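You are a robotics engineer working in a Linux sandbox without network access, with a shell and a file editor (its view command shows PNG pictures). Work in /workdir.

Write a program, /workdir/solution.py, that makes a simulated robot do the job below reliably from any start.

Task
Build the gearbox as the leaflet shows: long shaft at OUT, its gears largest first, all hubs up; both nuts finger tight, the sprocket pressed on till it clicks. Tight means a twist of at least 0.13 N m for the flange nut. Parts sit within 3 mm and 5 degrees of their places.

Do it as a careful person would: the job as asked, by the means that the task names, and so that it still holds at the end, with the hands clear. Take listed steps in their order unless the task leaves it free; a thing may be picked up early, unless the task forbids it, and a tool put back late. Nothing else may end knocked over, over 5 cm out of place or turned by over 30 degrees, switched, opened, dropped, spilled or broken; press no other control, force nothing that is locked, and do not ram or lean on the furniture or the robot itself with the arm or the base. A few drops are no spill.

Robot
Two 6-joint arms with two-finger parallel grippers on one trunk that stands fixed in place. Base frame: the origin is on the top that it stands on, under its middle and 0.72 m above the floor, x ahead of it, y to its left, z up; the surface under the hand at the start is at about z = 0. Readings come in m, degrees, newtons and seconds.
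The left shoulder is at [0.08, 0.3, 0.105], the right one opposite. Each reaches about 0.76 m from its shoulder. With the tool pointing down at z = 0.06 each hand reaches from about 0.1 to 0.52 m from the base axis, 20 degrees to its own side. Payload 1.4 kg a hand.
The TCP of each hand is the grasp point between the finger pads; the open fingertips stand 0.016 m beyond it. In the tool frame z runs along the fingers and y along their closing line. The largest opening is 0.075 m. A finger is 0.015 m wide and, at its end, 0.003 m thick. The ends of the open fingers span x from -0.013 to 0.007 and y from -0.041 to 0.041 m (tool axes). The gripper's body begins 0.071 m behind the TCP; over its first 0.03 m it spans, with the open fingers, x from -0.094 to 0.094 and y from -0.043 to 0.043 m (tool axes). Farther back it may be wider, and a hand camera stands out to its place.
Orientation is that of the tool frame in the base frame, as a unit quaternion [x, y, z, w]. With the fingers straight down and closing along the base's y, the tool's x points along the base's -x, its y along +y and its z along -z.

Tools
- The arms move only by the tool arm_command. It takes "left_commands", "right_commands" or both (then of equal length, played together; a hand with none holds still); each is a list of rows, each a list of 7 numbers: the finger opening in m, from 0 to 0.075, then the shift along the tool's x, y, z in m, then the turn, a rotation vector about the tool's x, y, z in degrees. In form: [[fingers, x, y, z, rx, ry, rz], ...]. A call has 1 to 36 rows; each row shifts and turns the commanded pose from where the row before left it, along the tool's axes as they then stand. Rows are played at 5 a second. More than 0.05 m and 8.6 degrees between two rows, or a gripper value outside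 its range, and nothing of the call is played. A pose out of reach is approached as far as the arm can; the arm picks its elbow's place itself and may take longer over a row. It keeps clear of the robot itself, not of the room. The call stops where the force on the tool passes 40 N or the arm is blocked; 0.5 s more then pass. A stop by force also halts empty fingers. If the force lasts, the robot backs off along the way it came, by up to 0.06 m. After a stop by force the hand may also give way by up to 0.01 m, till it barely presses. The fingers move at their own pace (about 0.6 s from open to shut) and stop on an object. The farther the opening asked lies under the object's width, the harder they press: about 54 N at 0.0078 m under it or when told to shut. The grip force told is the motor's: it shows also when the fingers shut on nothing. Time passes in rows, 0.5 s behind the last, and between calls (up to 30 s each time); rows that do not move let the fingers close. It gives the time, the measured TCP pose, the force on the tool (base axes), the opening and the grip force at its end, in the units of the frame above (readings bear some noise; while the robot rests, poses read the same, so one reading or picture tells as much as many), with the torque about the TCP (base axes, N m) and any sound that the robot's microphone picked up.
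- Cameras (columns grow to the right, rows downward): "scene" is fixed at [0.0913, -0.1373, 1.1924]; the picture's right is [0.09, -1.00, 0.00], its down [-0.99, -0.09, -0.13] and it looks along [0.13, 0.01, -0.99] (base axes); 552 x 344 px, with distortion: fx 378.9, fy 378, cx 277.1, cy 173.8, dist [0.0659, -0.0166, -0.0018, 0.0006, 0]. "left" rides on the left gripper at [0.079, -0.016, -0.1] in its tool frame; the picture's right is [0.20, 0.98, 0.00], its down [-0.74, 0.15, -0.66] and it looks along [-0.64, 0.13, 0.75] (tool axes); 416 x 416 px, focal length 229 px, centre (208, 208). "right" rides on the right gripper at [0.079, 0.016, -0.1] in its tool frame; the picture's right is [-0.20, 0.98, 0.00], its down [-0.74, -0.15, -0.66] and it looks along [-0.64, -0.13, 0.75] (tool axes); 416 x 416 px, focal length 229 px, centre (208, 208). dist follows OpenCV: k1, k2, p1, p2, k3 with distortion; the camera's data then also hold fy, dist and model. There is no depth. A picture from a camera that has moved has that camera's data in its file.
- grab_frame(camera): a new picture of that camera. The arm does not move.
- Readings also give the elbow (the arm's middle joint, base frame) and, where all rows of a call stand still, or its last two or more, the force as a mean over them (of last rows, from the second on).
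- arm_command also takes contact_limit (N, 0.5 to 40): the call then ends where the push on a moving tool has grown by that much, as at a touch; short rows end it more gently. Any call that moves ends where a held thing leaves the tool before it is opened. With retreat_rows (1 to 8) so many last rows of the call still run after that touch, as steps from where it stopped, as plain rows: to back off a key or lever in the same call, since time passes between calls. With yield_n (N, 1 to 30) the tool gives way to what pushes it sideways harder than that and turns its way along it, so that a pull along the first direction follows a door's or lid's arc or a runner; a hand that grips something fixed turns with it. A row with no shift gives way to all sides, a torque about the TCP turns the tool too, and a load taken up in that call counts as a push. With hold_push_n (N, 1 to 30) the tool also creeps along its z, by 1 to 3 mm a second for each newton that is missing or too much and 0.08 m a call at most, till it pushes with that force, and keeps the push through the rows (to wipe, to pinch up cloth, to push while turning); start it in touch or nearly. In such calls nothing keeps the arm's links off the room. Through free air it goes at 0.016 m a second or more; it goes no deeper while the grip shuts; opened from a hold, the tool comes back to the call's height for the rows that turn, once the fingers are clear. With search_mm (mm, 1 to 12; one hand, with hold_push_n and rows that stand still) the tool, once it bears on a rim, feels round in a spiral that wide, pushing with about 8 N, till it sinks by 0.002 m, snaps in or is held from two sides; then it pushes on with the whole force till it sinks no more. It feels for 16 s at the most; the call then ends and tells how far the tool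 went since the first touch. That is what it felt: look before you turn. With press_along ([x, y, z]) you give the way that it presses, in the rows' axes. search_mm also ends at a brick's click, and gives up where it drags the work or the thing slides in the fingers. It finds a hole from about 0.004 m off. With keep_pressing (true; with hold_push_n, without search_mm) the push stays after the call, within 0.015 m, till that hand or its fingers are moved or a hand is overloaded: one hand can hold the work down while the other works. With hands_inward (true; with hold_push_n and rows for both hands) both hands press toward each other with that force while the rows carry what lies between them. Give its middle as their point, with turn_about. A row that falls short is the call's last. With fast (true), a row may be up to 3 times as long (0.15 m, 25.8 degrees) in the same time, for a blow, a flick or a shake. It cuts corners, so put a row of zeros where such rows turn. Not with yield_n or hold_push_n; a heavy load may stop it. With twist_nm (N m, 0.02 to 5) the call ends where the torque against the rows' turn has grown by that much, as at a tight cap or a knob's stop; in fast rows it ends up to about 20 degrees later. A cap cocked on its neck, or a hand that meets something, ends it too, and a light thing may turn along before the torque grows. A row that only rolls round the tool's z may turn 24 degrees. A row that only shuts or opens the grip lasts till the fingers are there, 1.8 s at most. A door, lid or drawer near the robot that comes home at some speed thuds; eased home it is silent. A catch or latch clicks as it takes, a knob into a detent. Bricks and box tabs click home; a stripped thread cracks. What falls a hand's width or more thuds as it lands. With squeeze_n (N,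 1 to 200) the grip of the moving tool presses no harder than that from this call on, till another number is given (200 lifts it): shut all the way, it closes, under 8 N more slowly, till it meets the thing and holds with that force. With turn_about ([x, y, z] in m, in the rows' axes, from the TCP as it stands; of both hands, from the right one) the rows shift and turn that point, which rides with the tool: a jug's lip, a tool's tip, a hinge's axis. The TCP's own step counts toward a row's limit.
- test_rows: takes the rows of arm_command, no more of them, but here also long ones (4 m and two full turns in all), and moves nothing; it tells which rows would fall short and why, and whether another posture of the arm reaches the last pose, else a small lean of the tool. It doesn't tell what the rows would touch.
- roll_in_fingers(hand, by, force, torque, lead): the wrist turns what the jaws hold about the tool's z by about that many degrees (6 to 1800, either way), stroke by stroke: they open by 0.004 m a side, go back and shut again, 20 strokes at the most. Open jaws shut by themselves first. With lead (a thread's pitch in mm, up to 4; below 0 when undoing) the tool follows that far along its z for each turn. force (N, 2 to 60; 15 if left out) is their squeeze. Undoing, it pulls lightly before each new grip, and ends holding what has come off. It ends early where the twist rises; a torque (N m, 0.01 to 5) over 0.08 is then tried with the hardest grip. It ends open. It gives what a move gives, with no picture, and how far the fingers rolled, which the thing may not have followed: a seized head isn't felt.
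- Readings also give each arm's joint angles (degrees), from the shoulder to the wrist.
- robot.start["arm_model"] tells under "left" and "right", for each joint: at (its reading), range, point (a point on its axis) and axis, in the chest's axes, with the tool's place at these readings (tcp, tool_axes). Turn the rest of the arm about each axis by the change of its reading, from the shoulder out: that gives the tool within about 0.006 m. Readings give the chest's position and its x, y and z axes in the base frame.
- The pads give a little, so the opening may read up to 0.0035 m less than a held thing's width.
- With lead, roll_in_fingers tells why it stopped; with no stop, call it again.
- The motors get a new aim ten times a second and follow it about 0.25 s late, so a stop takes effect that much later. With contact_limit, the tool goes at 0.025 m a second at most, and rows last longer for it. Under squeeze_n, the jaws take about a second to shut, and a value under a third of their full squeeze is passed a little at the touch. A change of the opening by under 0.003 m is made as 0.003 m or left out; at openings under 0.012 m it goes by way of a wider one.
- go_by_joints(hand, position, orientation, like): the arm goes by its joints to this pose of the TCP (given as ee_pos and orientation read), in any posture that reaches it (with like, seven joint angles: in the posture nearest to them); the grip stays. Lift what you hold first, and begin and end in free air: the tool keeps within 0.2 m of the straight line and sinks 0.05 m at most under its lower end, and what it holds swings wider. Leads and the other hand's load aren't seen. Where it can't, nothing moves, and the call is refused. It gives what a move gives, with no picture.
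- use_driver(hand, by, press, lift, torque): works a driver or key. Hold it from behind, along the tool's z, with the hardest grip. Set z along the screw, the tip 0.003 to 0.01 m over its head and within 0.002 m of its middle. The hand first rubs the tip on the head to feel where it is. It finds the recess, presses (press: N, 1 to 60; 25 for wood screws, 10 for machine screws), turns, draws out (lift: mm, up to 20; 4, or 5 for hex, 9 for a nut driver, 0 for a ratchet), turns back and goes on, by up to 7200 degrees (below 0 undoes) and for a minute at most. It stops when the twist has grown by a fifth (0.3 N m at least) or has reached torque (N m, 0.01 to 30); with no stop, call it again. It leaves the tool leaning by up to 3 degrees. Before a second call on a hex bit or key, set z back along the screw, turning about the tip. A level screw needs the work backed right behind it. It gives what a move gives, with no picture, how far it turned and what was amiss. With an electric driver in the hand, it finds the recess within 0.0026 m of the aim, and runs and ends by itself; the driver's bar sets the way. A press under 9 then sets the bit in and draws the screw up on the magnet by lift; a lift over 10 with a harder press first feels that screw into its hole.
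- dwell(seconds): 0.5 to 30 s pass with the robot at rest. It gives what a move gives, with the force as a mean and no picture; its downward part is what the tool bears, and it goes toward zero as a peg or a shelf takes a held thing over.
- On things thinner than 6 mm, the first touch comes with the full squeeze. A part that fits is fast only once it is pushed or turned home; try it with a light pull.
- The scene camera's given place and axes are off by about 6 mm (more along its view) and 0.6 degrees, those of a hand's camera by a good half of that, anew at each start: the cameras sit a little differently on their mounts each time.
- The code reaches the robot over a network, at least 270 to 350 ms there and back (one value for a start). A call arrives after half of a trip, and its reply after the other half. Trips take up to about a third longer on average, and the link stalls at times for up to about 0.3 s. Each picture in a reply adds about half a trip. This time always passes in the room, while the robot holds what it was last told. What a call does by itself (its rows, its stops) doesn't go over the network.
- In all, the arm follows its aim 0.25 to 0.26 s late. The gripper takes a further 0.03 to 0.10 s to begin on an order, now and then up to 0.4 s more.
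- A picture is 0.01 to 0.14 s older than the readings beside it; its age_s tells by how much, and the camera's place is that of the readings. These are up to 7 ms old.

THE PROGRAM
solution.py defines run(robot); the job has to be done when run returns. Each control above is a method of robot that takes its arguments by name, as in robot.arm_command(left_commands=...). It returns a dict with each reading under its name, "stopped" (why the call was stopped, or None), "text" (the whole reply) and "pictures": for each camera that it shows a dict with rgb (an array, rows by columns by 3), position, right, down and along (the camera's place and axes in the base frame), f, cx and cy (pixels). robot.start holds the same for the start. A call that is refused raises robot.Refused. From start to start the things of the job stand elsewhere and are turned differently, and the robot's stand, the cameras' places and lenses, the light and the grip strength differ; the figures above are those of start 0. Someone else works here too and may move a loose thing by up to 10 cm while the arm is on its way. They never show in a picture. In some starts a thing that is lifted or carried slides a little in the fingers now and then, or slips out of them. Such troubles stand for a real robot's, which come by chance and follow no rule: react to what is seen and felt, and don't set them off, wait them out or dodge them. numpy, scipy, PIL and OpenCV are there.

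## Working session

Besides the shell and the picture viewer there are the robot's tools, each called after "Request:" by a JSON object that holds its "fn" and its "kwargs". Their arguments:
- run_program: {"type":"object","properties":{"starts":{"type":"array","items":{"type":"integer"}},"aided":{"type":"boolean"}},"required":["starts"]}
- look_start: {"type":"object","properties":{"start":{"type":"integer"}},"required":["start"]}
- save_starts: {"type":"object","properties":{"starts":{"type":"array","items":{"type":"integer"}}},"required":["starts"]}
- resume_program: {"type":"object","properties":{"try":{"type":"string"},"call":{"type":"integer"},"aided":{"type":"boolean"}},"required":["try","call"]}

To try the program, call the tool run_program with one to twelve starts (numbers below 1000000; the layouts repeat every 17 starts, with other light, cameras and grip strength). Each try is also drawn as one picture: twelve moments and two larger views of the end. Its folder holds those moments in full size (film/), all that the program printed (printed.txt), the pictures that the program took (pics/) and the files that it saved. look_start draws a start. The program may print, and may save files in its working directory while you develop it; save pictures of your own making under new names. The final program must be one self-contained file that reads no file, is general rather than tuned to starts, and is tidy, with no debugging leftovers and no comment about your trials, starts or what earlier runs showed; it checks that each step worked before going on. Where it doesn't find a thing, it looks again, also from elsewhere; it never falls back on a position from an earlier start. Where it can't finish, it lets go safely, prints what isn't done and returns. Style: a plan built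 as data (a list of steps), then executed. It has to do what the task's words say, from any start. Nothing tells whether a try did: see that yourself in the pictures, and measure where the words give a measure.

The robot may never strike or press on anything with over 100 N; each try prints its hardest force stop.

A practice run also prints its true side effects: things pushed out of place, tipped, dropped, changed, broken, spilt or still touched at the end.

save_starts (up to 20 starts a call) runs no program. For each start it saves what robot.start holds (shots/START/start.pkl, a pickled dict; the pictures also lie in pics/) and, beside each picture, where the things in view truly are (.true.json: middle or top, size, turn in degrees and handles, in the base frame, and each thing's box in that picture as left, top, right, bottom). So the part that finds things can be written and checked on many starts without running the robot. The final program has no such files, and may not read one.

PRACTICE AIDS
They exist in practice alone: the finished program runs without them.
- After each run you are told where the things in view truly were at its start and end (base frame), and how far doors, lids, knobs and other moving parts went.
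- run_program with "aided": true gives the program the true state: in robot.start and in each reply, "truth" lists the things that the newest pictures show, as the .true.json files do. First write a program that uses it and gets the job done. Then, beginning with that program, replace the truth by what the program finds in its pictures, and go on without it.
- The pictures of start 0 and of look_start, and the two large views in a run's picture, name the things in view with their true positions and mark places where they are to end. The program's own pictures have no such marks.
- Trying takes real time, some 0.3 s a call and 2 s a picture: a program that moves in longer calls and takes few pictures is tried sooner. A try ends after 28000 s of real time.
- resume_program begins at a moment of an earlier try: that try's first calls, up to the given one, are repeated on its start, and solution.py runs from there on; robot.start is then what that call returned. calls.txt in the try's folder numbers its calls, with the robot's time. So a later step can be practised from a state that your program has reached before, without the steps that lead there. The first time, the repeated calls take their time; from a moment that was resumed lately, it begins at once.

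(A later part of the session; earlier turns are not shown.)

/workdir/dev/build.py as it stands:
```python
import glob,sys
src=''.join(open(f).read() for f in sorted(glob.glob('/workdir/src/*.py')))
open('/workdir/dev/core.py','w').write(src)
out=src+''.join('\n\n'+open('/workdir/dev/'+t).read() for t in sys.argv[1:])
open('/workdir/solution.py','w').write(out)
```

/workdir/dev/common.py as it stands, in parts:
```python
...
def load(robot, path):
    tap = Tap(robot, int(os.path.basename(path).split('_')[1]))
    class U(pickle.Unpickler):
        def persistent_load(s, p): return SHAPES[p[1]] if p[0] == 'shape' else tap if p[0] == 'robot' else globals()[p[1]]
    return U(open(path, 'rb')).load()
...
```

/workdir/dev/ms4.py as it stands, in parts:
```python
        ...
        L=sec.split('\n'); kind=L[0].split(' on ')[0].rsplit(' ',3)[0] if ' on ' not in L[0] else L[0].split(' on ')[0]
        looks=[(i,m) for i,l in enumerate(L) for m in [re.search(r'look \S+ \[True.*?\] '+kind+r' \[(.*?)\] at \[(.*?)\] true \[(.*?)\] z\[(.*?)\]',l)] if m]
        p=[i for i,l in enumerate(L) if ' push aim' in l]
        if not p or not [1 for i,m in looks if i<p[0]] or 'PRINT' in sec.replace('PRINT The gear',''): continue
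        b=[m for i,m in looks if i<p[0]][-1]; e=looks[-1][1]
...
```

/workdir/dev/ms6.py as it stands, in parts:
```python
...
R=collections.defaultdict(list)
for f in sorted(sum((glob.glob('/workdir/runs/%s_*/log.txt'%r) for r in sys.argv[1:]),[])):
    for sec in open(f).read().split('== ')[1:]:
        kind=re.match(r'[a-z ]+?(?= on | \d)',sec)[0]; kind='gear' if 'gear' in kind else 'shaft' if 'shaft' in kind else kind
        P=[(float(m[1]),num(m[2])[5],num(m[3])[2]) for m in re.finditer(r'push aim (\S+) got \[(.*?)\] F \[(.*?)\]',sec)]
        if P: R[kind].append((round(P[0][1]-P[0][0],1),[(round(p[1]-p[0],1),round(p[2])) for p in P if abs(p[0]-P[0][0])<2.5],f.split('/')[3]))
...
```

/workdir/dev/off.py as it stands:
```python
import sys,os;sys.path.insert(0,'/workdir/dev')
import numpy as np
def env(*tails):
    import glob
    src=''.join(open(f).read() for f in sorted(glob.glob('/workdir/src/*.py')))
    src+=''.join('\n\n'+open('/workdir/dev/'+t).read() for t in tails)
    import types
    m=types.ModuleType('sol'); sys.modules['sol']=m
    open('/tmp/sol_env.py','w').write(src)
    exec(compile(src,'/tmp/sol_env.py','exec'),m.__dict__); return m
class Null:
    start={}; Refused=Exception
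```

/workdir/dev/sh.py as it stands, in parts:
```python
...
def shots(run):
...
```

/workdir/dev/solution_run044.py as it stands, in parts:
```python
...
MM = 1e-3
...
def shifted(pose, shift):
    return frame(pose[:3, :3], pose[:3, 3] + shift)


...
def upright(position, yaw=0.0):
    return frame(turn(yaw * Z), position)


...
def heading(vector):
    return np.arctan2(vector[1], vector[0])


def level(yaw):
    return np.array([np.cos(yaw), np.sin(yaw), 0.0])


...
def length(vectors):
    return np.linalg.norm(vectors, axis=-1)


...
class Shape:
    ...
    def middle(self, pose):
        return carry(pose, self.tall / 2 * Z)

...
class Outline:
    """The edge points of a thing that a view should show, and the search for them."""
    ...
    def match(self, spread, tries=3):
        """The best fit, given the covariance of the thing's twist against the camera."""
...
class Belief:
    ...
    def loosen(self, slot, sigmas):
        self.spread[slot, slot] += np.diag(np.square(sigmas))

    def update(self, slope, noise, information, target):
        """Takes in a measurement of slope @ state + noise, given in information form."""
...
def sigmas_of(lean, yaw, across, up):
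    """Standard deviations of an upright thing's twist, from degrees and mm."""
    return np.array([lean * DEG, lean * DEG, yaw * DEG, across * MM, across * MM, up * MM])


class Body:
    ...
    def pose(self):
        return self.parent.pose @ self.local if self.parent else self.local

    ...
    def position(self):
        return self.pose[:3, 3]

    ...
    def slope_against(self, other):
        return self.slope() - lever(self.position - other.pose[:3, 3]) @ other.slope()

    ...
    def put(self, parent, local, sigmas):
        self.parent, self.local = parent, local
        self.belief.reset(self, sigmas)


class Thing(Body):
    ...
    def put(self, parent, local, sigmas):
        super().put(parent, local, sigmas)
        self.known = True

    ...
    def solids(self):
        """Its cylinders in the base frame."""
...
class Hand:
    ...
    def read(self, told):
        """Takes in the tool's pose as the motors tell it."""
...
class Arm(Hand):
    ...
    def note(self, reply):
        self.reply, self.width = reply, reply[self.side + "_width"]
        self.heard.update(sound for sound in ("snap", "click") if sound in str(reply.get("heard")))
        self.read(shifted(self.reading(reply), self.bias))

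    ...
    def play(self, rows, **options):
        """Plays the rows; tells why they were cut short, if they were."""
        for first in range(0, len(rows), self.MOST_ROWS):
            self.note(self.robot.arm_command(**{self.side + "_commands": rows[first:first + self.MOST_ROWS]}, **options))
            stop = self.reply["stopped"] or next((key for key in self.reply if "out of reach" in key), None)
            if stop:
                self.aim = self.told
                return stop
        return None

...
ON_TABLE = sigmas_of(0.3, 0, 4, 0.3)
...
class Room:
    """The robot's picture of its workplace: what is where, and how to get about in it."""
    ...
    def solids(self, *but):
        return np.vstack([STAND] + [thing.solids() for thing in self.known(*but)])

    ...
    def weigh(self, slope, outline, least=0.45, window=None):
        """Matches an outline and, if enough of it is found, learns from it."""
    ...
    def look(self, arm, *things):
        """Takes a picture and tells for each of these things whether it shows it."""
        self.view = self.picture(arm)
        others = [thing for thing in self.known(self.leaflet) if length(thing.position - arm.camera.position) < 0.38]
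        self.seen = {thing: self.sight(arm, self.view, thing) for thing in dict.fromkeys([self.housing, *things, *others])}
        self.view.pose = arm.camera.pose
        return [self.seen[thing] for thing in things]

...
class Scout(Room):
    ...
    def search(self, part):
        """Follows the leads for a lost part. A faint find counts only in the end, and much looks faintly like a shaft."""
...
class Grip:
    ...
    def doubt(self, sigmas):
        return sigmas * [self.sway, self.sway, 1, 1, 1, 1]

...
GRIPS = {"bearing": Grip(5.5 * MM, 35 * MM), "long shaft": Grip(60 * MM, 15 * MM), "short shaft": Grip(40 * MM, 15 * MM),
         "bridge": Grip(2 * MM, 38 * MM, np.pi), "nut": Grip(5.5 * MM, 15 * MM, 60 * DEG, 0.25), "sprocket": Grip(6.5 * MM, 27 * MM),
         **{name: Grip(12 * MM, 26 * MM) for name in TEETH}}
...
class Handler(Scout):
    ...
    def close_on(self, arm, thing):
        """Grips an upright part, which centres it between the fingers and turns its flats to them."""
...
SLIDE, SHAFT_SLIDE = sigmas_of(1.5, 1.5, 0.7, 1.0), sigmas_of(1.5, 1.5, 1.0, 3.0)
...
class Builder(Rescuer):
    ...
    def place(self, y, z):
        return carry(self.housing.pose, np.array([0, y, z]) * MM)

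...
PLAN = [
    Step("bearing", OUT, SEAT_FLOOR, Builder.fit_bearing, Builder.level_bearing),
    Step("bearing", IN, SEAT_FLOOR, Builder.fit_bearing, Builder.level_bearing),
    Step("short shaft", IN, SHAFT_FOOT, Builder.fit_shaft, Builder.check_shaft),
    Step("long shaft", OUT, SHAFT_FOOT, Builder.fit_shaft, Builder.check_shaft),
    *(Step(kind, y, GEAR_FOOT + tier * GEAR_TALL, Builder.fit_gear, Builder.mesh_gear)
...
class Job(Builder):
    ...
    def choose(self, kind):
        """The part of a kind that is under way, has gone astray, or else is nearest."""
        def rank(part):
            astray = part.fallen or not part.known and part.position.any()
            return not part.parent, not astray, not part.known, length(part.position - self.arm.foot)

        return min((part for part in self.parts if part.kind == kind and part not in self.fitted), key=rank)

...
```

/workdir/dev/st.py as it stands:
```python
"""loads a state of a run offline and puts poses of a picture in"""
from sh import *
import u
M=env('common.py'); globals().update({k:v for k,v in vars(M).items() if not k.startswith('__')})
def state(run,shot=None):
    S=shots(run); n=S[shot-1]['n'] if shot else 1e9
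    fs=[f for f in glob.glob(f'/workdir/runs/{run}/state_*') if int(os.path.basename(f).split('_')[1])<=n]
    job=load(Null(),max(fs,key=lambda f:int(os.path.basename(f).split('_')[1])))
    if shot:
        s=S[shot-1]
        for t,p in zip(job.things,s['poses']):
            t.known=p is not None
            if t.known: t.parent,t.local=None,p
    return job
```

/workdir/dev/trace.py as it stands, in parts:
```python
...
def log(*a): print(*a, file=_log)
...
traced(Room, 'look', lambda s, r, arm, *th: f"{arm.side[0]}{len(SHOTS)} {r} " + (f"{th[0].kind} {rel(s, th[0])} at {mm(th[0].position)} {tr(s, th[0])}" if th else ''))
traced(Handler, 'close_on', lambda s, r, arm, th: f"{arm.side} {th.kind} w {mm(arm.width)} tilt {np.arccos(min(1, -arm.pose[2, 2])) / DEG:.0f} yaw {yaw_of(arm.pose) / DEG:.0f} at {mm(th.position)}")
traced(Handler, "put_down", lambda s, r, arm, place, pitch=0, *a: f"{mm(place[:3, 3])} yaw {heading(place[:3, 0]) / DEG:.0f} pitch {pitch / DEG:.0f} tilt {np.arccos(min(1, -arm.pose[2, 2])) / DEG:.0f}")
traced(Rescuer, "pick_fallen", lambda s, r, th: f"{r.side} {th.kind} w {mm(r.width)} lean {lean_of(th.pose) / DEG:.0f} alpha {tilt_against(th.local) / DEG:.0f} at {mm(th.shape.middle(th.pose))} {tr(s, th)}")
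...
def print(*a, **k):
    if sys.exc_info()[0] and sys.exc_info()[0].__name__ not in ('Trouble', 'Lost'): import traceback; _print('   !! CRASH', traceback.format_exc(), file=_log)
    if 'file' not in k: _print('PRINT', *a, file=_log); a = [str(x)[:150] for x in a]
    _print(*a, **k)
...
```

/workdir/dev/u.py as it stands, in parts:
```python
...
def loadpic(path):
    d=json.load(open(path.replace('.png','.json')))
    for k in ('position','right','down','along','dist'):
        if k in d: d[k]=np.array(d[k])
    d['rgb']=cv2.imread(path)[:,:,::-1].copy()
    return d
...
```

```bash
cd /workdir; cat dev/rp.py; cat dev/common.py; sed -n 1,40p dev/sh.py; cat dev/u.py | head -40
```

```text
"""rp.py RUN a b : short replies"""
import sys,re,ast
for l in open(f'/workdir/runs/{sys.argv[1]}/replies.txt'):
    n=int(l.split()[0])
    if int(sys.argv[2])<=n<=int(sys.argv[3]):
        k=l.split()[1]; i=l.index('} {'); o=l[l.index('{'):i+1]; d=eval(l[i+2:].replace('array','list'))
        out=[f"{x.replace('left_','l').replace('right_','r')}={y}" for x,y in d.items() if any(w in x for w in ('ee_pos','contact_force','width','grasp_force','angles')) or x=='stopped' and y]
        print(n,k[:4],o.replace('_commands',''),' '.join(out).replace('contact_force','F').replace('grasp_force','g').replace('joint angles','q').replace(', ',' ')[:190])
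# ---------------- dev helpers
import pickle, os, sys, time
np.set_printoptions(precision=2, suppress=True, linewidth=170)
KIND = {'ball bearing': 'bearing', 'short input shaft': 'short shaft', 'long output shaft': 'long shaft', 'bearing bridge': 'bridge', 'flange nut': 'nut', 'drive sprocket': 'sprocket'}
def kind_of(n): return KIND.get(n, n.replace('-hubbed', ''))
class Tap:
    """counts calls and logs replies"""
    def __init__(s, robot, n=0):
        s.r = robot; s.start = robot.start; s.Refused = robot.Refused; s.n = n; s.truth = robot.start.get('truth'); s.f = open('replies.txt', 'a')
    def __getattr__(s, k):
        if k.startswith('__'): raise AttributeError(k)
        def call(**a):
            rep = getattr(s.r, k)(**a); s.n += 1
            if 'truth' in rep: s.truth = rep['truth']
            opts = {x: (y if 'commands' not in x else len(y)) for x, y in a.items()}
            s.f.write(f"{s.n} {k} {opts} " + str({x: y for x, y in rep.items() if x not in ('text', 'pictures', 'truth', 'chest position', 'chest axes') and 'elbow' not in x and (x.split('_')[0] not in SIDES or any(x.split('_')[0] in str(z) for z in (*a, *[v for v in a.values() if isinstance(v, str)])))}) + '\n'); s.f.flush()
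            return rep
        return call
    def __getstate__(s): return {'n': s.n}
    def __setstate__(s, d): s.__dict__.update(d)
def by_truth(room, truth):
    T = {}
    for t in truth: T.setdefault(kind_of(t['name']), []).append(t)
    a, b = (np.array(T[k][0]['centre']) * [1, 1, 0] for k in ('long shaft', 'short shaft'))
    yaw = round((heading(b - a) / DEG - 90) / 45) * 45 * DEG
    room.rack.put(None, upright((a + b) / 2, yaw), sigmas_of(.05, 1, 2, .2))
    h = (a + b) / 2 - turn(yaw * Z) @ [.115, .2, 0]
    room.housing.put(None, upright(h, yaw), sigmas_of(.02, .5, 2, .1))
    room.leaflet.put(None, upright(h + .185 * level(yaw), yaw), sigmas_of(.1, 5, 30, 1))
    for th in room.things[3:]:
        t = T[th.kind].pop()
        th.put(None, upright([*t['centre'][:2], t['foot_top_z'][0]], (t['yaw'] - (90 if th.kind == 'bridge' else 0)) * DEG), sigmas_of(.3, 30 if th.kind in ('nut', 'sprocket') else 2 if th.kind == 'bridge' else 0, 2, .3))
SHOTS = []
_pic, _sight = Room.picture, Room.sight
def pic2(s, arm):
    v = _pic(s, arm); SHOTS.append(dict(n=s.robot.n, side=arm.side, seen=[])); return v
def sight2(s, arm, view, thing, *a):
    r = _sight(s, arm, view, thing, *a)
    SHOTS[-1]['seen'].append((s.things.index(thing), r))
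    SHOTS[-1].update(cam=arm.camera.pose, tool=arm.pose, told=arm.told, width=arm.width, errors=arm.errors.copy(), held=arm.held and s.things.index(arm.held),
                     poses=[t.pose if t.known else None for t in s.things], truth=s.robot.truth)
    return r
Room.picture, Room.sight = pic2, sight2
def save(job, tag):
    class P(pickle.Pickler):
        def persistent_id(s, o):
            if isinstance(o, Shape): return ('shape', next(k for k, v in SHAPES.items() if v is o))
            if isinstance(o, Tap): return ('robot', '')
            if isinstance(o, type) and o.__name__ in globals() and globals()[o.__name__] is o and o.__module__ == Room.__module__: return ('class', o.__name__)
    P(open(f'state_{job.robot.n}_{tag}.pkl', 'wb')).dump(job)
    pickle.dump(SHOTS, open('shots.pkl', 'wb'))
def load(robot, path):
    tap = Tap(robot, int(os.path.basename(path).split('_')[1]))
    class U(pickle.Unpickler):
        def persistent_load(s, p): return SHAPES[p[1]] if p[0] == 'shape' else tap if p[0] == 'robot' else globals()[p[1]]
    return U(open(path, 'rb')).load()
def mm(v): return (np.asarray(v) * 1e3).round(1)
def tw(t): return np.r_[t[:3] / DEG, t[3:] / MM].round(1)
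"""sh.py run:idx[:thing] ... -> mosaic of hand pictures with overlays"""
from off import *
import u,pickle,glob,cv2
os.chdir('/tmp'); globals().update({k:v for k,v in vars(env()).items() if not k.startswith('__')})
_c={}
def shots(run):
    if run not in _c:
        d='/workdir/runs/'+run
        S=pickle.load(open(d+'/shots.pkl','rb'))
        fs=sorted([f for f in glob.glob(d+'/pics/*.png') if 'scene' not in f and '/000_' not in f],key=lambda f:int(os.path.basename(f).split('_')[0]))
        assert len(fs)==len(S),(len(fs),len(S))
        for s,f in zip(S,fs): s['file']=f
        _c[run]=S
    return _c[run]
def viewof(s):
    p=u.loadpic(s['file']); v=View(p); v.pose=s['cam']; v.hide_gripper(s['tool'],s['width']); v.rgb=p['rgb']; return v
def solids_of(s,*but):
    out=[]
    for k,p in enumerate(s['poses']):
        if p is None or k in but: continue
        t=Thing(Belief(),KINDS[k]); t.local=p; out.append(t.solids())
    return np.vstack(out)
def draw(s,ks,half=60,scale=4,poses=None,lines=True):
    v=viewof(s); poses=poses or s['poses']
    c=np.int32(v.project(carry(poses[ks[0]],[0,0,SHAPES[KINDS[ks[0]]].tall/2 if SHAPES[KINDS[ks[0]]].solids else 0]))) if half<208 else np.array([208,208])
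    c=np.clip(c,half,416-half); o=c-half
    im=cv2.resize(v.rgb[o[1]:o[1]+2*half,o[0]:o[0]+2*half],None,fx=scale,fy=scale,interpolation=cv2.INTER_CUBIC)
    im=np.uint8(255*(im/255.)**.8)
    if lines:
      for k in ks:
        px=Outline(v,SHAPES[KINDS[k]].lying if lean_of(poses[k])>.35 else SHAPES[KINDS[k]],poses[k],solids_of(s,k)).lay(np.zeros(6))[0]
        for p in px: cv2.circle(im,tuple(np.int32((p-o)*scale)),1,(0,255,255) if k else (255,0,255),-1)
    return im
if __name__=='__main__':
    n,half,scale=int(sys.argv[1]),int(sys.argv[2]),float(sys.argv[3]); ims=[]
    for a in sys.argv[4:]:
        run,i,*k=a.split(':'); s=shots(run)[int(i)-1]
        ks=[int(x) for x in k if x!='n'] or [x for x,_ in s['seen'][1:2]]+[0]
        ims.append(draw(s,ks,half,scale,lines='n' not in k))
    u.mosaic(ims,n)
import numpy as np,cv2,pickle,json,glob
np.set_printoptions(precision=4,suppress=True,linewidth=170)
def start(i): return pickle.load(open(f'/workdir/shots/{i}/start.pkl','rb'))
def truth(i): return json.load(open(f'/workdir/shots/{i}/pics/000_scene.true.json'))['things']
def loadpic(path):
    d=json.load(open(path.replace('.png','.json')))
    for k in ('position','right','down','along','dist'):
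        if k in d: d[k]=np.array(d[k])
    d['rgb']=cv2.imread(path)[:,:,::-1].copy()
    return d
def proj(c,P):
    R=np.array([c['right'],c['down'],c['along']]);X=(P-c['position'])@R.T
    x=X[...,0]/X[...,2];y=X[...,1]/X[...,2]
    if 'dist' in c:
        k1,k2,p1,p2,k3=c['dist'];r=x*x+y*y;g=1+k1*r+k2*r*r+k3*r**3
        x,y=x*g+2*p1*x*y+p2*(r+2*x*x),y*g+p1*(r+2*y*y)+2*p2*x*y
    return np.stack([c['f']*x+c['cx'],c.get('fy',c['f'])*y+c['cy']],-1)
def mosaic(ims,n,path='/workdir/v/b.png',rgb=True):
    ims=list(ims)
    H=max(i.shape[0] for i in ims);W=max(i.shape[1] for i in ims)
    ims=[np.pad(i if i.ndim==3 else np.dstack([i]*3),((0,H-i.shape[0]),(0,W-i.shape[1]),(0,0))) for i in ims]
    while len(ims)%n: ims.append(ims[0]*0)
    m=np.vstack([np.hstack(ims[r:r+n]) for r in range(0,len(ims),n)])
    cv2.imwrite(path,m[:,:,::-1] if rgb else m)
```

```bash
cd /workdir/dev; cat > t59.py <<'EOF'
"""replays the filter through recorded steps up to the first push, with several depth noises"""
from st import *
import re,sys,pickle
KINDS_=sys.argv[1].split(','); SIG=[float(x) for x in sys.argv[2].split(',')]; runs=sorted(sum((glob.glob('/workdir/runs/%s*'%r) for r in sys.argv[3:]),[]))
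num=lambda s:np.array(list(map(float,s.split())))
class Fake:
    n=0; truth=None
    def grab_frame(s,camera): return {'pictures':{camera:s.pic}}
DEPTH=[0]; CUR=[None]
def sight(self, arm, view, thing, window=None):
    view.pose = arm.camera.pose
    outline = Outline(view, thing.shape, thing.pose, self.solids(thing)); ray=view.eye-thing.position; ray=np.r_[0,0,0,ray/length(ray)]
    keep=Room.MATCH_NOISE
    if thing is CUR[0]:
        slope=thing.slope_against(arm.camera); match = outline.match(slope @ self.belief.spread @ slope.T + keep)
        if match is None or match.count < 14: return None
        if match.score > .45 * match.count / (match.count + 10) and match.share > .45:
            self.belief.update(slope, keep+np.outer(ray,ray)*(DEPTH[0]*MM)**2, match.information, match.target); return True
        return False
    return self.weigh(thing.slope_against(arm.camera), outline)
Room.sight=sight; Room.picture=_pic
out=[]
for d in runs:
    run=os.path.basename(d); S=shots(run); byn={s['n']:s for s in S}
    rep={}
    for l in open(d+'/replies.txt'):
        i=l.index('} {'); rep[int(l.split()[0])]=(l.split()[1],eval(l[l.index('{'):i+1]),eval(l[i+2:].replace('array','list')))
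    for k,sec in enumerate(open(d+'/log.txt').read().split('== ')[1:]):
        kind=re.match(r'[a-z ]+?(?= on | \d)',sec)[0]
        if not any(x in kind for x in KINDS_) or 'PRINT' in sec.replace('PRINT The gear','') or 'adopt' in sec or 'slide' in sec or 'inspect' in sec: continue
        L=sec.split('\n'); n0=int(L[0].split()[-1]); ev={}
        for l in L[1:]:
            w=l.split()
            if len(w)>1 and w[0].isdigit(): ev.setdefault(int(w[0]),[]).append((w[1],l))
        stop=min(n for n in ev if any(e[0]=='push' for e in ev[n])); lastclose=max(n for n in ev if n<stop and any(e[0]=='close_on' for e in ev[n]))
        T=[(n,num(m[1]),num(m[2])) for n in ev for e in ev[n] for m in [re.search(r'look .* true \[(.*?)\] z\[(.*?)\]',e[1])] if m]
        t=[x for x in T if x[0]<stop][-1]; step=PLAN[k]; row=[]
        for sg in SIG:
            DEPTH[0]=sg; job=load(Null(),glob.glob(d+f'/state_{n0}_{k}.pkl')[0]); fake=job.robot=Fake(); part=CUR[0]=job.choose(kind); fresh=True; first=True
            for n in range(n0+1,t[0]+1):
                name,a,r=rep[n]
                if name=='arm_command':
                    arm=job.arms['right_commands' in a]; arm.note(r)
                else:
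                    arm=job.arms[a['camera']=='right']; fake.pic=u.loadpic(byn[n]['file'])
                    if not part.parent and fresh: job.belief.loosen(part.slot, ON_TABLE * [0, 0, 1, 1, 1, 0]); fresh=False
                    if n>lastclose and first: job.belief.loosen(part.slot, GRIPS[part.kind].doubt(SHAFT_SLIDE if part.shape.slender else SLIDE)); first=False
                    job.look(arm,part)
                for e,l in ev.get(n,()):
                    if e=='close_on':
                        z=float(re.search(r'at \[(.*?)\]',l)[1].split()[2]); mis=abs(z-part.position[2]/MM)>2
                        if mis: part.local=shifted(part.local,(z*MM-part.position[2])*Z)
                        arm.opening=0; job.close_on(arm,part); job.belief.loosen(part.slot, sigmas_of(0, 0, 0, 2.5 * mis))
                    if e=='put_down':
                        arm.held=None; m=num(re.search(r'\[(.*?)\]',l)[1]); part.put(None,upright(part.shape.middle(part.pose)*[1,1,0],heading(part.pose[:3,0])),sigmas_of(.3,3,4,.3)); fresh=True
            bel=(part.position-job.place(step.y,0))/MM; err=np.r_[bel[:2]-(t[1]-T[-1][1]),bel[2]-t[2][0]]
            ray=part.position-arm.camera.position; f=level(heading(ray)); row.append([err@f,err@np.cross(Z,f),err[2]])
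        out.append((run,str(step),arm.side,np.array(row))); print(run,step.kind,step.y,arm.side[0],*np.round(row,1),flush=True)
A=np.array([o[3] for o in out]); print('n',len(A))
for i,sg in enumerate(SIG): print(sg,'mean',A[:,i].mean(0).round(2),'sd',A[:,i].std(0).round(2),'lateral rms %.2f max %.1f'%(np.sqrt((A[:,i,:2]**2).sum(1).mean()),length(A[:,i,:2]).max()))
EOF
cd ..; python dev/build.py common.py trace.py; cd dev; grep -n "def env" -A12 off.py; (OMP_NUM_THREADS=1 timeout 560 python t59.py nut 0,3,8 041 > /tmp/a.txt 2>&1 &) ; OMP_NUM_THREADS=1 timeout 560 python t59.py nut 0,3,8 043 > /tmp/b.txt 2>&1; cat /tmp/a.txt /tmp/b.txt
```

```text
3:def env(*tails):
4-    import glob
5-    src=''.join(open(f).read() for f in sorted(glob.glob('/workdir/src/*.py')))
6-    src+=''.join('\n\n'+open('/workdir/dev/'+t).read() for t in tails)
7-    import types
8-    m=types.ModuleType('sol'); sys.modules['sol']=m
9-    open('/tmp/sol_env.py','w').write(src)
10-    exec(compile(src,'/tmp/sol_env.py','exec'),m.__dict__); return m
11-class Null:
12-    start={}; Refused=Exception
Traceback (most recent call last):
  File "/workdir/dev/t59.py", line 21, in <module>
    Room.sight=sight; Room.picture=_pic
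                                   ^^^^
NameError: name '_pic' is not defined
Traceback (most recent call last):
  File "/workdir/dev/t59.py", line 21, in <module>
    Room.sight=sight; Room.picture=_pic
                                   ^^^^
NameError: name '_pic' is not defined
```

```bash
cd /workdir/dev; sed -i 's/Room.picture=_pic/Room.picture=M._pic/' t59.py; (OMP_NUM_THREADS=1 timeout 560 python t59.py nut 0,3,8 041 > /tmp/a.txt 2>&1 &) ; OMP_NUM_THREADS=1 timeout 560 python t59.py nut 0,3,8 043 > /tmp/b.txt 2>&1; sleep 20; cat /tmp/a.txt /tmp/b.txt
```

```text
041_start110 nut 88 l [ 1.4 -1.1  0.6] [ 0.6 -1.   1.3] [ 0.2 -1.   1.6]
041_start111 nut 88 l [0.5 0.6 0.8] [0.9 0.6 0.5] [1.1 0.6 0.2]
041_start111 nut -88 l [-0.7 -0.9  1.6] [-0.3 -0.9  1.2] [-0.1 -0.9  1. ]
041_start112 nut 88 l [ 2.1 -0.6 -1.1] [ 1.8 -0.6 -0.8] [ 2.8 -0.9  0.9]
041_start112 nut -88 l [ 3.8  0.1 -1.6] [ 4.8  0.1 -2.3] [ 4.9  0.1 -2.5]
041_start113 nut 88 l [ 1.8 -0.6  0.2] [ 0.6 -0.5  1.4] [ 0.5 -0.5  1.5]
041_start113 nut -88 l [1.5 0.7 0. ] [1.3 0.8 0.2] [1.2 0.7 0.3]
041_start114 nut 88 l [0.1 0.3 0.7] [0.4 0.3 0.5] [0.5 0.4 0.4]
041_start114 nut -88 l [ 1.2  0.1 -0.1] [1.  0.1 0.1] [0.9 0.1 0.3]
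041_start115 nut 88 r [ 1.2 -0.7  0.7] [ 1.3 -0.7  0.6] [ 1.3 -0.7  0.6]
041_start116 nut 88 l [ 0.6 -0.4  0.7] [ 0.5 -0.4  0.8] [ 0.5 -0.4  0.9]
041_start116 nut -88 l [1.6 0.  0.1] [1.7 0.  0. ] [ 1.9 -0.  -0.1]
041_start117 nut 88 l [ 0.2 -0.3  0.9] [-0.2 -0.3  1.2] [-0.3 -0.3  1.3]
041_start117 nut -88 l [ 3.3  0.3 -1.6] [ 2.9  0.3 -1.2] [ 2.5  0.3 -0.9]
041_start118 nut 88 r [ 1.4 -0.4 -0.2] [ 1.7 -0.4 -0.4] [ 1.9 -0.4 -0.6]
041_start118 nut -88 r [1.4 0.6 0. ] [1.3 0.6 0.1] [1.3 0.6 0.1]
041_start119 nut 88 r [-0.2 -0.4  1.7] [-0.2 -0.4  1.8] [-0.2 -0.4  1.8]
041_start119 nut -88 r [ 2.  -0.4  0.7] [ 2.  -0.3  0.7] [ 2.  -0.3  0.8]
041_start120 nut -88 r [ 0.8 -0.9  0.2] [ 0.5 -0.9  0.4] [ 0.5 -0.9  0.4]
041_start121 nut 88 l [-0.6 -0.9  1.1] [-0.5 -0.9  1. ] [-0.5 -0.9  1. ]
041_start121 nut -88 l [1.6 0.  0.5] [ 2.6 -0.  -0.5] [ 3.2 -0.  -1.1]
n 21
0.0 mean [ 1.18 -0.22  0.29] sd [1.11 0.53 0.86] lateral rms 1.72 max 3.8
3.0 mean [ 1.17 -0.21  0.31] sd [1.21 0.53 0.95] lateral rms 1.78 max 4.8
8.0 mean [ 1.23 -0.23  0.38] sd [1.29 0.55 0.99] lateral rms 1.88 max 4.9
043_start133 nut 88 l [1.5 0.4 0.8] [1.5 0.5 0.8] [1.4 0.4 0.9]
043_start133 nut -88 l [1.6 0.3 0.8] [1.7 0.3 0.7] [1.8 0.3 0.7]
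043_start134 nut 88 l [-0.3 -0.5  0.6] [-0.3 -0.5  0.7] [-0.3 -0.5  0.7]
043_start134 nut -88 l [ 3.   0.3 -1.5] [ 2.4  0.3 -0.9] [ 2.2  0.3 -0.6]
043_start135 nut 88 r [0.7 0.6 0.8] [0.7 0.6 0.8] [0.7 0.6 0.8]
043_start136 nut 88 r [-1.1 -0.4  2.1] [-1.2 -0.4  2.2] [-1.4 -0.4  2.3]
043_start136 nut -88 r [ 1.  -0.4  0.8] [ 1.8 -0.4  0.3] [ 2.2 -0.3 -0.1]
043_start137 nut 88 r [-1.5 -0.1  2.4] [-0.9 -0.1  1.8] [-0.6 -0.1  1.5]
043_start137 nut -88 r [ 0.1 -0.2  0.7] [ 0.2 -0.2  0.6] [ 0.2 -0.2  0.5]
043_start138 nut 88 l [ 0.7 -0.3  0.6] [ 0.5 -0.2  0.7] [ 0.4 -0.2  0.8]
043_start138 nut -88 l [ 1.2 -0.5  0.5] [ 2.1 -0.5 -0.2] [ 2.7 -0.5 -0.8]
043_start139 nut 88 l [ 0.5 -0.2  1.2] [ 0.2 -0.2  1.3] [ 0.2 -0.3  1.4]
043_start139 nut -88 l [ 0.2 -0.2  4.7] [ 1.6 -0.2  3.7] [ 2.9 -0.2  2.8]
043_start140 nut 88 l [ 1.  -0.5  0.5] [ 1.  -0.5  0.5] [ 1.1 -0.5  0.4]
043_start140 nut -88 l [1.3 0.6 0.9] [1.1 0.6 1. ] [0.8 0.6 1.2]
043_start141 nut 88 l [ 1.  -0.2  2.4] [ 1.1 -0.2  2.2] [ 1.2 -0.2  2.2]
043_start141 nut -88 l [ 1.3 -0.4  1.2] [ 1.  -0.4  1.3] [ 0.9 -0.3  1.3]
043_start142 nut -88 l [ 5.1  0.3 -1.8] [ 4.6  0.4 -1.6] [ 4.1  0.3 -1.1]
043_start143 nut 88 r [-0.1 -0.6  1.5] [-0.  -0.6  1.4] [ 0.1 -0.6  1.3]
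043_start143 nut -88 r [ 1.7 -0.2  2.4] [ 1.6 -0.2  2.4] [ 1.6 -0.2  2.4]
043_start144 nut 88 l [0.7 0.  0.3] [0.4 0.  0.6] [0.2 0.  0.7]
043_start144 nut -88 l [ 2.4 -0.2  0.6] [ 1.6 -0.2  1.2] [ 1.2 -0.2  1.5]
n 22
0.0 mean [ 1.   -0.1   1.02] sd [1.34 0.36 1.28] lateral rms 1.72 max 5.1
3.0 mean [ 1.03 -0.1   0.99] sd [1.21 0.36 1.11] lateral rms 1.64 max 4.7
8.0 mean [ 1.08 -0.1   0.95] sd [1.23 0.36 0.99] lateral rms 1.67 max 4.1
```

```bash
cd /workdir && cp dev/solution_run044.py solution.py && wc -l solution.py src/*.py && ls dev | head -100 && ls runs | tail -20
```

```text
  2685 solution.py
   191 src/a_geometry.py
   326 src/b_shapes.py
   379 src/c_vision.py
   173 src/d_belief.py
   164 src/e_arm.py
   208 src/f_room.py
   311 src/g_search.py
   394 src/h_handling.py
    86 src/h_rescue.py
   331 src/i_assembly.py
   122 src/j_plan.py
  5370 total
V.pkl
ba.py
ba_005_start8_left.pkl
base0.py
base1.py
bias.py
bias2.py
build.py
common.py
core.py
d005.pkl
dims.py
e60.py
e61.py
ed.py
ev.py
evd.py
evh.py
evs.py
fake.py
ffit.py
fk.sh
fl.py
gB.pkl
gauged.pkl
gauged2.pkl
gfit.py
gfit2.py
gfit3.py
hfit.py
hp.py
kin0.py
layouts.json
log.txt
m2.py
m3.py
meas.py
mont.py
ms.py
ms2.py
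ms3.py
ms4.py
ms5.py
ms6.py
off.py
rect.py
rep.sh
rp.py
sh.py
solution_after043.py
solution_run035.py
solution_run044.py
st.py
sum.py
t1.py
t10.py
t11.py
t12.py
t13.py
t14.py
t15.py
t16.py
t17.py
t18.py
t19.py
t2.py
t20.py
t21.py
t22.py
t23.py
t24.py
t25.py
t26.py
t27.py
t28.py
t29.py
t3.pkl
t3.py
t30.py
t31.py
t32.py
t33.py
t34.py
t35.py
t36.py
t37.py
t38.py
t39.py
t4.py
t40.py
t41.py
t42.py
t43.py
t44.py
t45.py
t46.py
t47.py
t48.py
t49.py
t5.py
043_start138
043_start139
043_start140
043_start141
043_start142
043_start143
043_start144
044_start145
044_start146
044_start147
044_start148
044_start149
044_start150
044_start151
044_start152
044_start153
044_start154
044_start155
044_start156
045_start155
```

```bash
cd /workdir && cat src/i_assembly.py
```

```text
# ------------------------------------------------------------------ assembly

IN, OUT = SEAT_Y, -SEAT_Y
SHAFT_FOOT, GEAR_FOOT, SPROCKET_FOOT, NUT_FOOT = 14, 31, 123.5, 121.5
SLIDE, SHAFT_SLIDE = sigmas_of(1.5, 1.5, 0.7, 1.0), sigmas_of(1.5, 1.5, 1.0, 3.0)
NUT_SWING = GRIPS["nut"].width + 12 * MM
THREAD_START, PITCH, STROKE, FINGER_TIGHT = 130, 1.5, 60 * DEG, 0.25


def tip_pose(point, yaw, tilt):
    """The tool's pose with the tips of the shut fingers on a point."""
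    axes = tool_axes(yaw, tilt)
    return frame(axes, point + (TIP_BEYOND * np.cos(tilt) + TIP_HALF * np.sin(tilt)) * Z - axes @ PINCH)


class Builder(Rescuer):
    """Fits the parts, with the arm that stands nearer to the housing."""

    grasp = None

    def place(self, y, z):
        return carry(self.housing.pose, np.array([0, y, z]) * MM)

    def height(self, thing):
        return (thing.position[2] - self.housing.position[2]) / MM

    def frontal(self, y, z, rise=0.02, sunk=0.0):
        """A berth between the posts, which the tool reaches from the front."""
        return Berth(self.place(y, z), rise, self.ahead + np.arange(-45, 46, 7.5) * DEG, CLOSE_FIT, sunk)

    # ----- moves that the steps share

    def take(self, part, berth):
        self.grasp = self.fetch(part, self.arm, berth)

    def held(self, y, z, turned=0.0):
        """The tool's pose that has the held part's foot at this place of the housing."""
        return self.holding(self.arm, self.place(y, z), self.grasp.yaw + turned)

    def over(self, y, z):
        return lambda rise: self.held(y, z + rise / MM)

    def over_shaft(self, shaft):
        return lambda rise: self.holding(self.arm, carry(shaft.pose, (shaft.shape.tall + 1.5 * MM) * Z) + rise * Z, self.grasp.yaw)

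    def shaft_at(self, y):
        return self.named("long shaft" if y == OUT else "short shaft")

    def check_hold(self, *others):
        """Looks how the part now sits in the fingers, and whether what it goes onto is still there."""
        part = self.arm.held
        for doubt in (1, 3):
            self.belief.loosen(part.slot, doubt * GRIPS[part.kind].doubt(SHAFT_SLIDE if part.shape.slender else SLIDE))
            held, *standing = self.look(self.arm, part, *others)
            if held and False not in standing:
                return
        raise Trouble("the shaft is not as it was fitted" if held else f"the {part.kind} is not in the fingers as it was taken")

    def line_up(self, held_at, *others):
        """Brings the held part just over its hole or pin; held_at(rise) is the tool's pose that high over it."""
        for _ in range(3):
            self.arm.settle(held_at(5 * MM), 0.8 * MM, 3)
            if not self.look(self.arm, self.arm.held, *others)[0]:
                self.check_hold(*others)
            if length((self.arm.held.position - (held_at(0) @ self.arm.held.local)[:3, 3])[:2]) < 0.7 * MM:
                break

    def approach(self, held_at, *others, over=0.018):
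        arm = self.arm
        self.travel(arm, arm.lifted(held_at(0), held_at(over)[2, 3]))
        self.check_hold(*others)
        self.line_up(held_at, *others)

    def push(self, poses, step=2 * MM):
        """Aims through these poses, which the soft arm follows as far as it can; gives the held part's height."""
        self.arm.follow(poses, step, 2)
        return self.height(self.arm.held)

    def enter(self, held_at, *others, depth=2.5 * MM):
        """Starts the held part that deep into its hole or onto its pin, feeling round if it lands on the rim."""
        def entered(poses, step):
            self.push(poses, step)
            return self.arm.held.position[2] < (held_at(-depth) @ self.arm.held.local)[2, 3]

        for _ in range(3):
            low = held_at(-depth - 5.5 * MM)
            spirals = ([shifted(low, radius * MM * level(1.05 * turns)) for turns, radius in enumerate(np.linspace(*radii, 19))]
                       for radii in ((1, 4.5), (4.5, 7.5)))
            if entered([held_at(-depth - 4.5 * MM)], 2 * MM) or any(entered(spiral + [low], 0.01) for spiral in spirals):
                return
            self.arm.follow([held_at(9 * MM)])
            self.check_hold(*others)
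            self.line_up(held_at, *others)
        raise Trouble(f"the {self.arm.held.kind} does not go in")

    def release(self, y, z, sigmas, rise=0.03):
        """Eases off, opens and draws back."""
        arm = self.arm
        arm.follow([shifted(arm.pose, -MM * Z)])
        own = heading(arm.held.pose[:3, 0]) - self.ahead
        self.let_go(arm, self.housing, upright(np.array([0, y, z]) * MM, own), sigmas)
        arm.follow([arm.lifted(arm.pose, arm.pose[2, 3] + rise * share) for share in (0.5, 1)], 0.015)

    def lies_home(self, part, y, z, sigmas, within):
        """Looks whether the part lies level at its place, from a second side if need be.

        The more often it has been pressed home in vain, the more the pictures may be at fault.
        """
        home, leeway = upright(np.array([0, y, z]) * MM, heading(part.local[:3, 0])), min(1 + part.doubts / 10, 1.8)
        for stop in (None, (0.07, 0), (0.04, 30), (0.04, -30))[part.doubts % 2:]:
            if stop is None or self.stand_before(self.arm, *stop):
                part.put(self.housing, home, sigmas)
                if self.look(self.arm, part)[0] and self.height(part) > z - 6:
                    break
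        else:
            part.known, part.dropped = False, True
            raise Trouble(f"the {part.kind} is not at its place")
        if self.height(part) > z + leeway * within or lean_of(part.local) > leeway * 3.5 * DEG:
            part.doubts += 1
            return False
        part.put(self.housing, upright(home[:3, 3], heading(part.local[:3, 0])), sigmas_of(0.5, 2, 0.3, 0.3))
        return True

    def reach_in(self, pose):
        """Goes to a pose in the gearbox: straight from nearby, else from above."""
        if length((self.arm.pose - pose)[:2, 3]) > 0.035:
            self.travel(self.arm, self.arm.lifted(pose, pose[2, 3] + 0.02))
        self.arm.settle(pose, 1.2 * MM, 4)

    def grip_again(self, part, y):
        self.arm.opening = GRIPS[part.kind].width + CLOSE_FIT
        self.reach_in(grasp_pose(part.kind, self.place(y, self.height(part)), self.grasp.yaw, self.grasp.tilt))
        self.close_on(self.arm, part)

    def press(self, point, depth):
        """Presses on a point with the tips of the shut fingers."""
        arm, pose = self.arm, tip_pose(point, self.grasp.yaw, self.grasp.tilt)
        arm.opening = 0.0
        self.reach_in(shifted(pose, 0.008 * Z))
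        arm.follow([shifted(pose, -depth * Z)], 3 * MM, 2)
        arm.follow([arm.lifted(pose, pose[2, 3] + rise) for rise in (0.012, 0.03)], 0.015)
        arm.set_opening(0.045)

    # ----- the steps: each part is first fitted, then checked and brought fully home

    def fit_bearing(self, bearing, y, z):
        self.take(bearing, self.frontal(y, 21, sunk=0.008))
        self.approach(self.over(y, SEAT_TOP))
        self.enter(self.over(y, SEAT_TOP), depth=0.5 * MM)
        self.push([self.held(y, SEAT_TOP - 11)])
        self.release(y, z, sigmas_of(5, 0, 0.4, 2))

    def level_bearing(self, bearing, y, z):
        for depth in np.linspace(10, 22, 6) * MM:
            if self.lies_home(bearing, y, z, sigmas_of(5, 0, 0.4, 2), 1.7):
                return
            self.press(self.place(y, z + BEARING_TALL + 2) + 13.5 * MM * level(heading(-bearing.pose[:3, 2])), depth)
        raise Trouble("the bearing does not lie flat in its seat")

    def fit_shaft(self, shaft, y, z):
        self.take(shaft, self.frontal(y, z))
        self.arm.follow([shifted(self.arm.pose, max(0.028 - shaft.position[2], 0) * Z)], 4 * MM)
        self.approach(self.over(y, SEAT_FLOOR + BEARING_TALL))
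        self.enter(self.over(y, SEAT_FLOOR + BEARING_TALL))
        for sway in (0, 1, 2):
            home = self.held(y, z - 5.5)
            rocking = [twisted(home, np.r_[sway * DEG * level(angle), 0, 0, 0]) for angle in range(7 * bool(sway))]
            if self.push(rocking + [home]) < z + 3 + 2.5 * sway:
                return self.release(y, z, sigmas_of(0.5, 0, 0.3, 0.3), 0.07)
        raise Trouble(f"the {shaft.kind} does not go down into its bearing")

    def check_shaft(self, shaft, y, z):
        for _ in range(3):
            if self.lies_home(shaft, y, z, sigmas_of(1, 0, 0.4, 2), 2.5):
                return
            self.press(carry(shaft.pose, shaft.shape.tall * Z), 12 * MM)
        raise Trouble(f"the {shaft.kind} does not stand fully down in its bearing")

    def gear_berth(self, y, z):
        """The gear at IN comes first and may slide down the last bit; its partner at OUT is led into mesh.

        For the lowest of these the hand has to tilt, or its body comes to rest on the shaft's top.
        """
        low = z + 6 if y == OUT else max(z + 6, 72)
        berth = self.frontal(y, low, self.shaft_at(y).shape.tall + (SHAFT_FOOT + 8 - low) * MM)
        return replace(berth, slant=35 * DEG) if low < GEAR_FOOT + GEAR_TALL else berth

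    def fit_gear(self, gear, y, z):
        shaft = self.shaft_at(y)
        self.take(gear, self.gear_berth(y, z))
        self.belief.loosen(shaft.slot, sigmas_of(0.3, 0, 0, 0))
        self.approach(self.over_shaft(shaft), shaft, over=0.03)
        self.enter(self.over_shaft(shaft), shaft)
        self.lower_gear(gear, y, z)

    def lower_gear(self, gear, y, z):
        """Pushes the gear down and lets go; where tooth meets tooth, lifts it and turns it by part of a tooth."""
        hull, solids = hull_balls(self.arm.side, GRIPS[gear.kind].width + CLOSE_FIT), self.solids(gear)
        low, tooth, last = self.gear_berth(y, z).foot[2] / MM, 2 * np.pi / gear.shape.teeth, 0
        while low > z + 7 and self.clearance(self.arm, self.held(y, low - 6), hull, solids) > 2 * MM:
            low -= 2
        self.arm.follow([self.held(y, low + 10)], 0.01, 0)
        for turned in np.array([0, 2, -2, 1, -1, 3]) * tooth / 6:
            lifting = [self.held(y, low + 9, last), self.held(y, low + 9, turned)] if turned else []
            if self.push(lifting + [self.held(y, low - 6, turned)], 4 * MM) < low + 2:
                break
            last = turned
        self.release(y, z, sigmas_of(2, 0, 0.6, 4))

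    def mesh_gear(self, gear, y, z):
        for _ in range(3):
            if self.lies_home(gear, y, z, sigmas_of(2, 0, 0.6, 4), 4):
                return
            self.grip_again(gear, y)
            self.lower_gear(gear, y, z)
        raise Trouble(f"the {gear.kind} does not come down to its place")

    def fit_bridge(self, bridge, y, z):
        arm, mouth = self.arm, SHAFT_FOOT + self.shaft_at(OUT).shape.tall / MM + 1.5
        self.take(bridge, Berth(self.place(y, z), 0.012, self.ahead + np.array([-90, 90]) * DEG, CLOSE_FIT, tilts=(0, 32 * DEG)))
        half_turns = round((heading(bridge.pose[:3, 0]) - yaw_of(arm.pose) + self.grasp.yaw - self.ahead) / np.pi)

        def held_at(rise):
            """Lengthwise over the studs, rolled about its length as far as the wrist needs up there."""
            along = level(self.ahead + np.pi / 2)
            goal = upright(self.place(y, mouth) + rise * Z, self.ahead + np.pi * half_turns)
            poses = [twisted(goal, np.r_[-along * roll, 0, 0, 0]) @ inverse(bridge.local) for roll in np.arange(0, 20, 0.5) * DEG]
            return next((pose for pose in poses if arm.slack(pose) > 1.5 * DEG), poses[-1])

        self.approach(held_at, over=0.016)
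        self.enter(held_at)
        for sway in (0, 1, 2):
            home = held_at((z - mouth - 5) * MM)
            rocking = [shifted(home, sway * MM * level(angle)) for angle in range(7 * bool(sway))]
            if self.push([held_at(-depth * MM) for depth in (12, 18, 24) if not sway] + rocking + [home], 3 * MM) < z + 2:
                break
        self.release(y, z, sigmas_of(1, 0.5, 0.6, 3), 0.02)

    def level_bridge(self, bridge, y, z):
        for _ in range(4):
            if self.lies_home(bridge, y, z, sigmas_of(1, 0.5, 0.6, 3), 3.5):
                return
            high = max((carry(bridge.pose, [0, end * 0.057, bridge.shape.tall]) for end in (1, -1)), key=lambda point: point[2])
            self.press(high, 12 * MM)
        raise Trouble("the bridge does not lie on the posts")

    def fit_nut(self, nut, y, z):
        """Sets the nut on its stud and gives it a first turn."""
        outward = heading(self.place(y, z) - self.arm.foot)
        self.take(nut, Berth(self.place(y, z + 4), 0.02, np.array([outward]), CLOSE_FIT, tilts=(12 * DEG, 28 * DEG)))
        self.approach(self.over(y, STUD_TOP))
        self.enter(self.over(y, STUD_TOP), depth=5 * MM)
        self.push([self.held(y, THREAD_START - 3, -turned) for turned in np.linspace(0, STROKE, 9)], 0.04)
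        self.check_hold()
        height, own = self.height(nut), heading(nut.pose[:3, 0]) - self.ahead
        if height > STUD_TOP - 3.5:
            raise Trouble("the nut does not go onto its stud")
        self.let_go(self.arm, self.housing, upright(np.array([0, y, max(height - 1, THREAD_START - 0.5)]) * MM, own), sigmas_of(1, 3, 0.5, 1), NUT_SWING)

    def stroke(self, nut, y, height):
        """Swings back, grips and turns; tells whether it had the nut, how far it turned and whether the twist ended it."""
        arm, middle = self.arm, self.grasp.yaw

        def arc(first, last, sink):
            yaws = np.linspace(first, last, 2 + int(abs(last - first) / (8 * DEG)))[1:]
            return [grasp_pose("nut", self.place(y, height - sink), yaw, self.grasp.tilt) for yaw in yaws]

        first = middle + STROKE + wrap(heading(nut.pose[:3, 0]) + np.pi / 2 - middle + 15 * DEG, 60 * DEG) - 15 * DEG
        rows = arm.rows(arc(middle + wrap(yaw_of(arm.pose) - middle), first, 0), 0.04) + arm.still()
        arm.opening = 0.0
        arm.play(rows + arm.still())
        gripped, before = abs(arm.width - GRIPS["nut"].width + MM) < 2 * MM, yaw_of(arm.pose)
        stop = arm.play(arm.rows(arc(first, middle - STROKE, 1), 0.04) + arm.still(), twist_nm=FINGER_TIGHT)
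        turned = wrap(before - yaw_of(arm.pose))
        arm.opening = NUT_SWING
        arm.play(arm.still())
        arm.learn_trail(0.5)
        height = max(height - PITCH * turned / (2 * np.pi), NUT_FOOT - 1)
        nut.put(self.housing, upright(np.array([0, y, height]) * MM, before - turned + np.pi / 2 - self.ahead),
                sigmas_of(1, 4 if gripped else 30, 0.5, 1))
        return gripped, turned, bool(stop)

    def tighten_nut(self, nut, y, z):
        """Turns the nut on, stroke by stroke, until two strokes running end early at the twist of finger tight."""
        arm, stops, tight, missed = self.arm, 0, 0, 0
        gripped = length(carry(arm.pose, PINCH) - nut.shape.middle(nut.pose)) < 0.012
        for count in range(45):
            if not gripped:
                arm.opening, about = NUT_SWING, grasp_pose("nut", nut.position, self.grasp.yaw, self.grasp.tilt)
                self.reach_in(shifted(about, 0.012 * Z))
                arm.settle(about)
            gripped, turned, stopped = self.stroke(nut, y, self.height(nut))
            if stopped or not gripped or count % 4 == 0:
                missed = 0 if self.look(arm, nut)[0] or gripped else missed + 1
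            if missed == 2:
                nut.known, nut.dropped = False, True
                raise Trouble("the nut is not on its stud")
            stops = stops + 1 if stopped and gripped else 0
            tight = tight + 1 if stops and self.height(nut) < z + 1.7 + 0.3 * stops and (not tight or turned < 30 * DEG) else 0
            if tight == 2:
                return arm.follow([arm.lifted(arm.pose, arm.pose[2, 3] + 0.03)], 0.015)
        raise Trouble("the nut does not come tight")

    def fit_sprocket(self, sprocket, y, z):
        shaft, outward = self.shaft_at(y), heading(self.place(y, z) - self.arm.foot)
        self.take(sprocket, Berth(self.place(y, z), 0.03, outward + np.arange(-30, 31, 15) * DEG, CLOSE_FIT))
        self.approach(self.over_shaft(shaft))
        self.arm.heard.clear()
        self.enter(self.over_shaft(shaft), depth=5 * MM)
        self.press_sprocket(y, z)

    def press_sprocket(self, y, z):
        """Presses the held sprocket straight down, ever harder, until it clicks; then lets go."""
        arm = self.arm
        self.push([self.held(y, z - 4)], 3 * MM)
        seated = self.held(y, self.height(arm.held))
        for force in range(8, 46, 4):
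            if arm.heard or arm.force[2] > 36 or arm.play(arm.rows([arm.linkage.pushing(seated, -force * Z)], 3 * MM) + arm.still(2)):
                break
        arm.follow([seated], 6 * MM)
        self.release(y, z, sigmas_of(1, 3, 0.5, 2))

    def click_sprocket(self, sprocket, y, z):
        for _ in range(3):
            if self.lies_home(sprocket, y, z, sigmas_of(1, 3, 0.5, 2), 4) and self.arm.heard:
                return
            self.grip_again(sprocket, y)
            self.press_sprocket(y, z)
        raise Trouble("the sprocket does not click")
```

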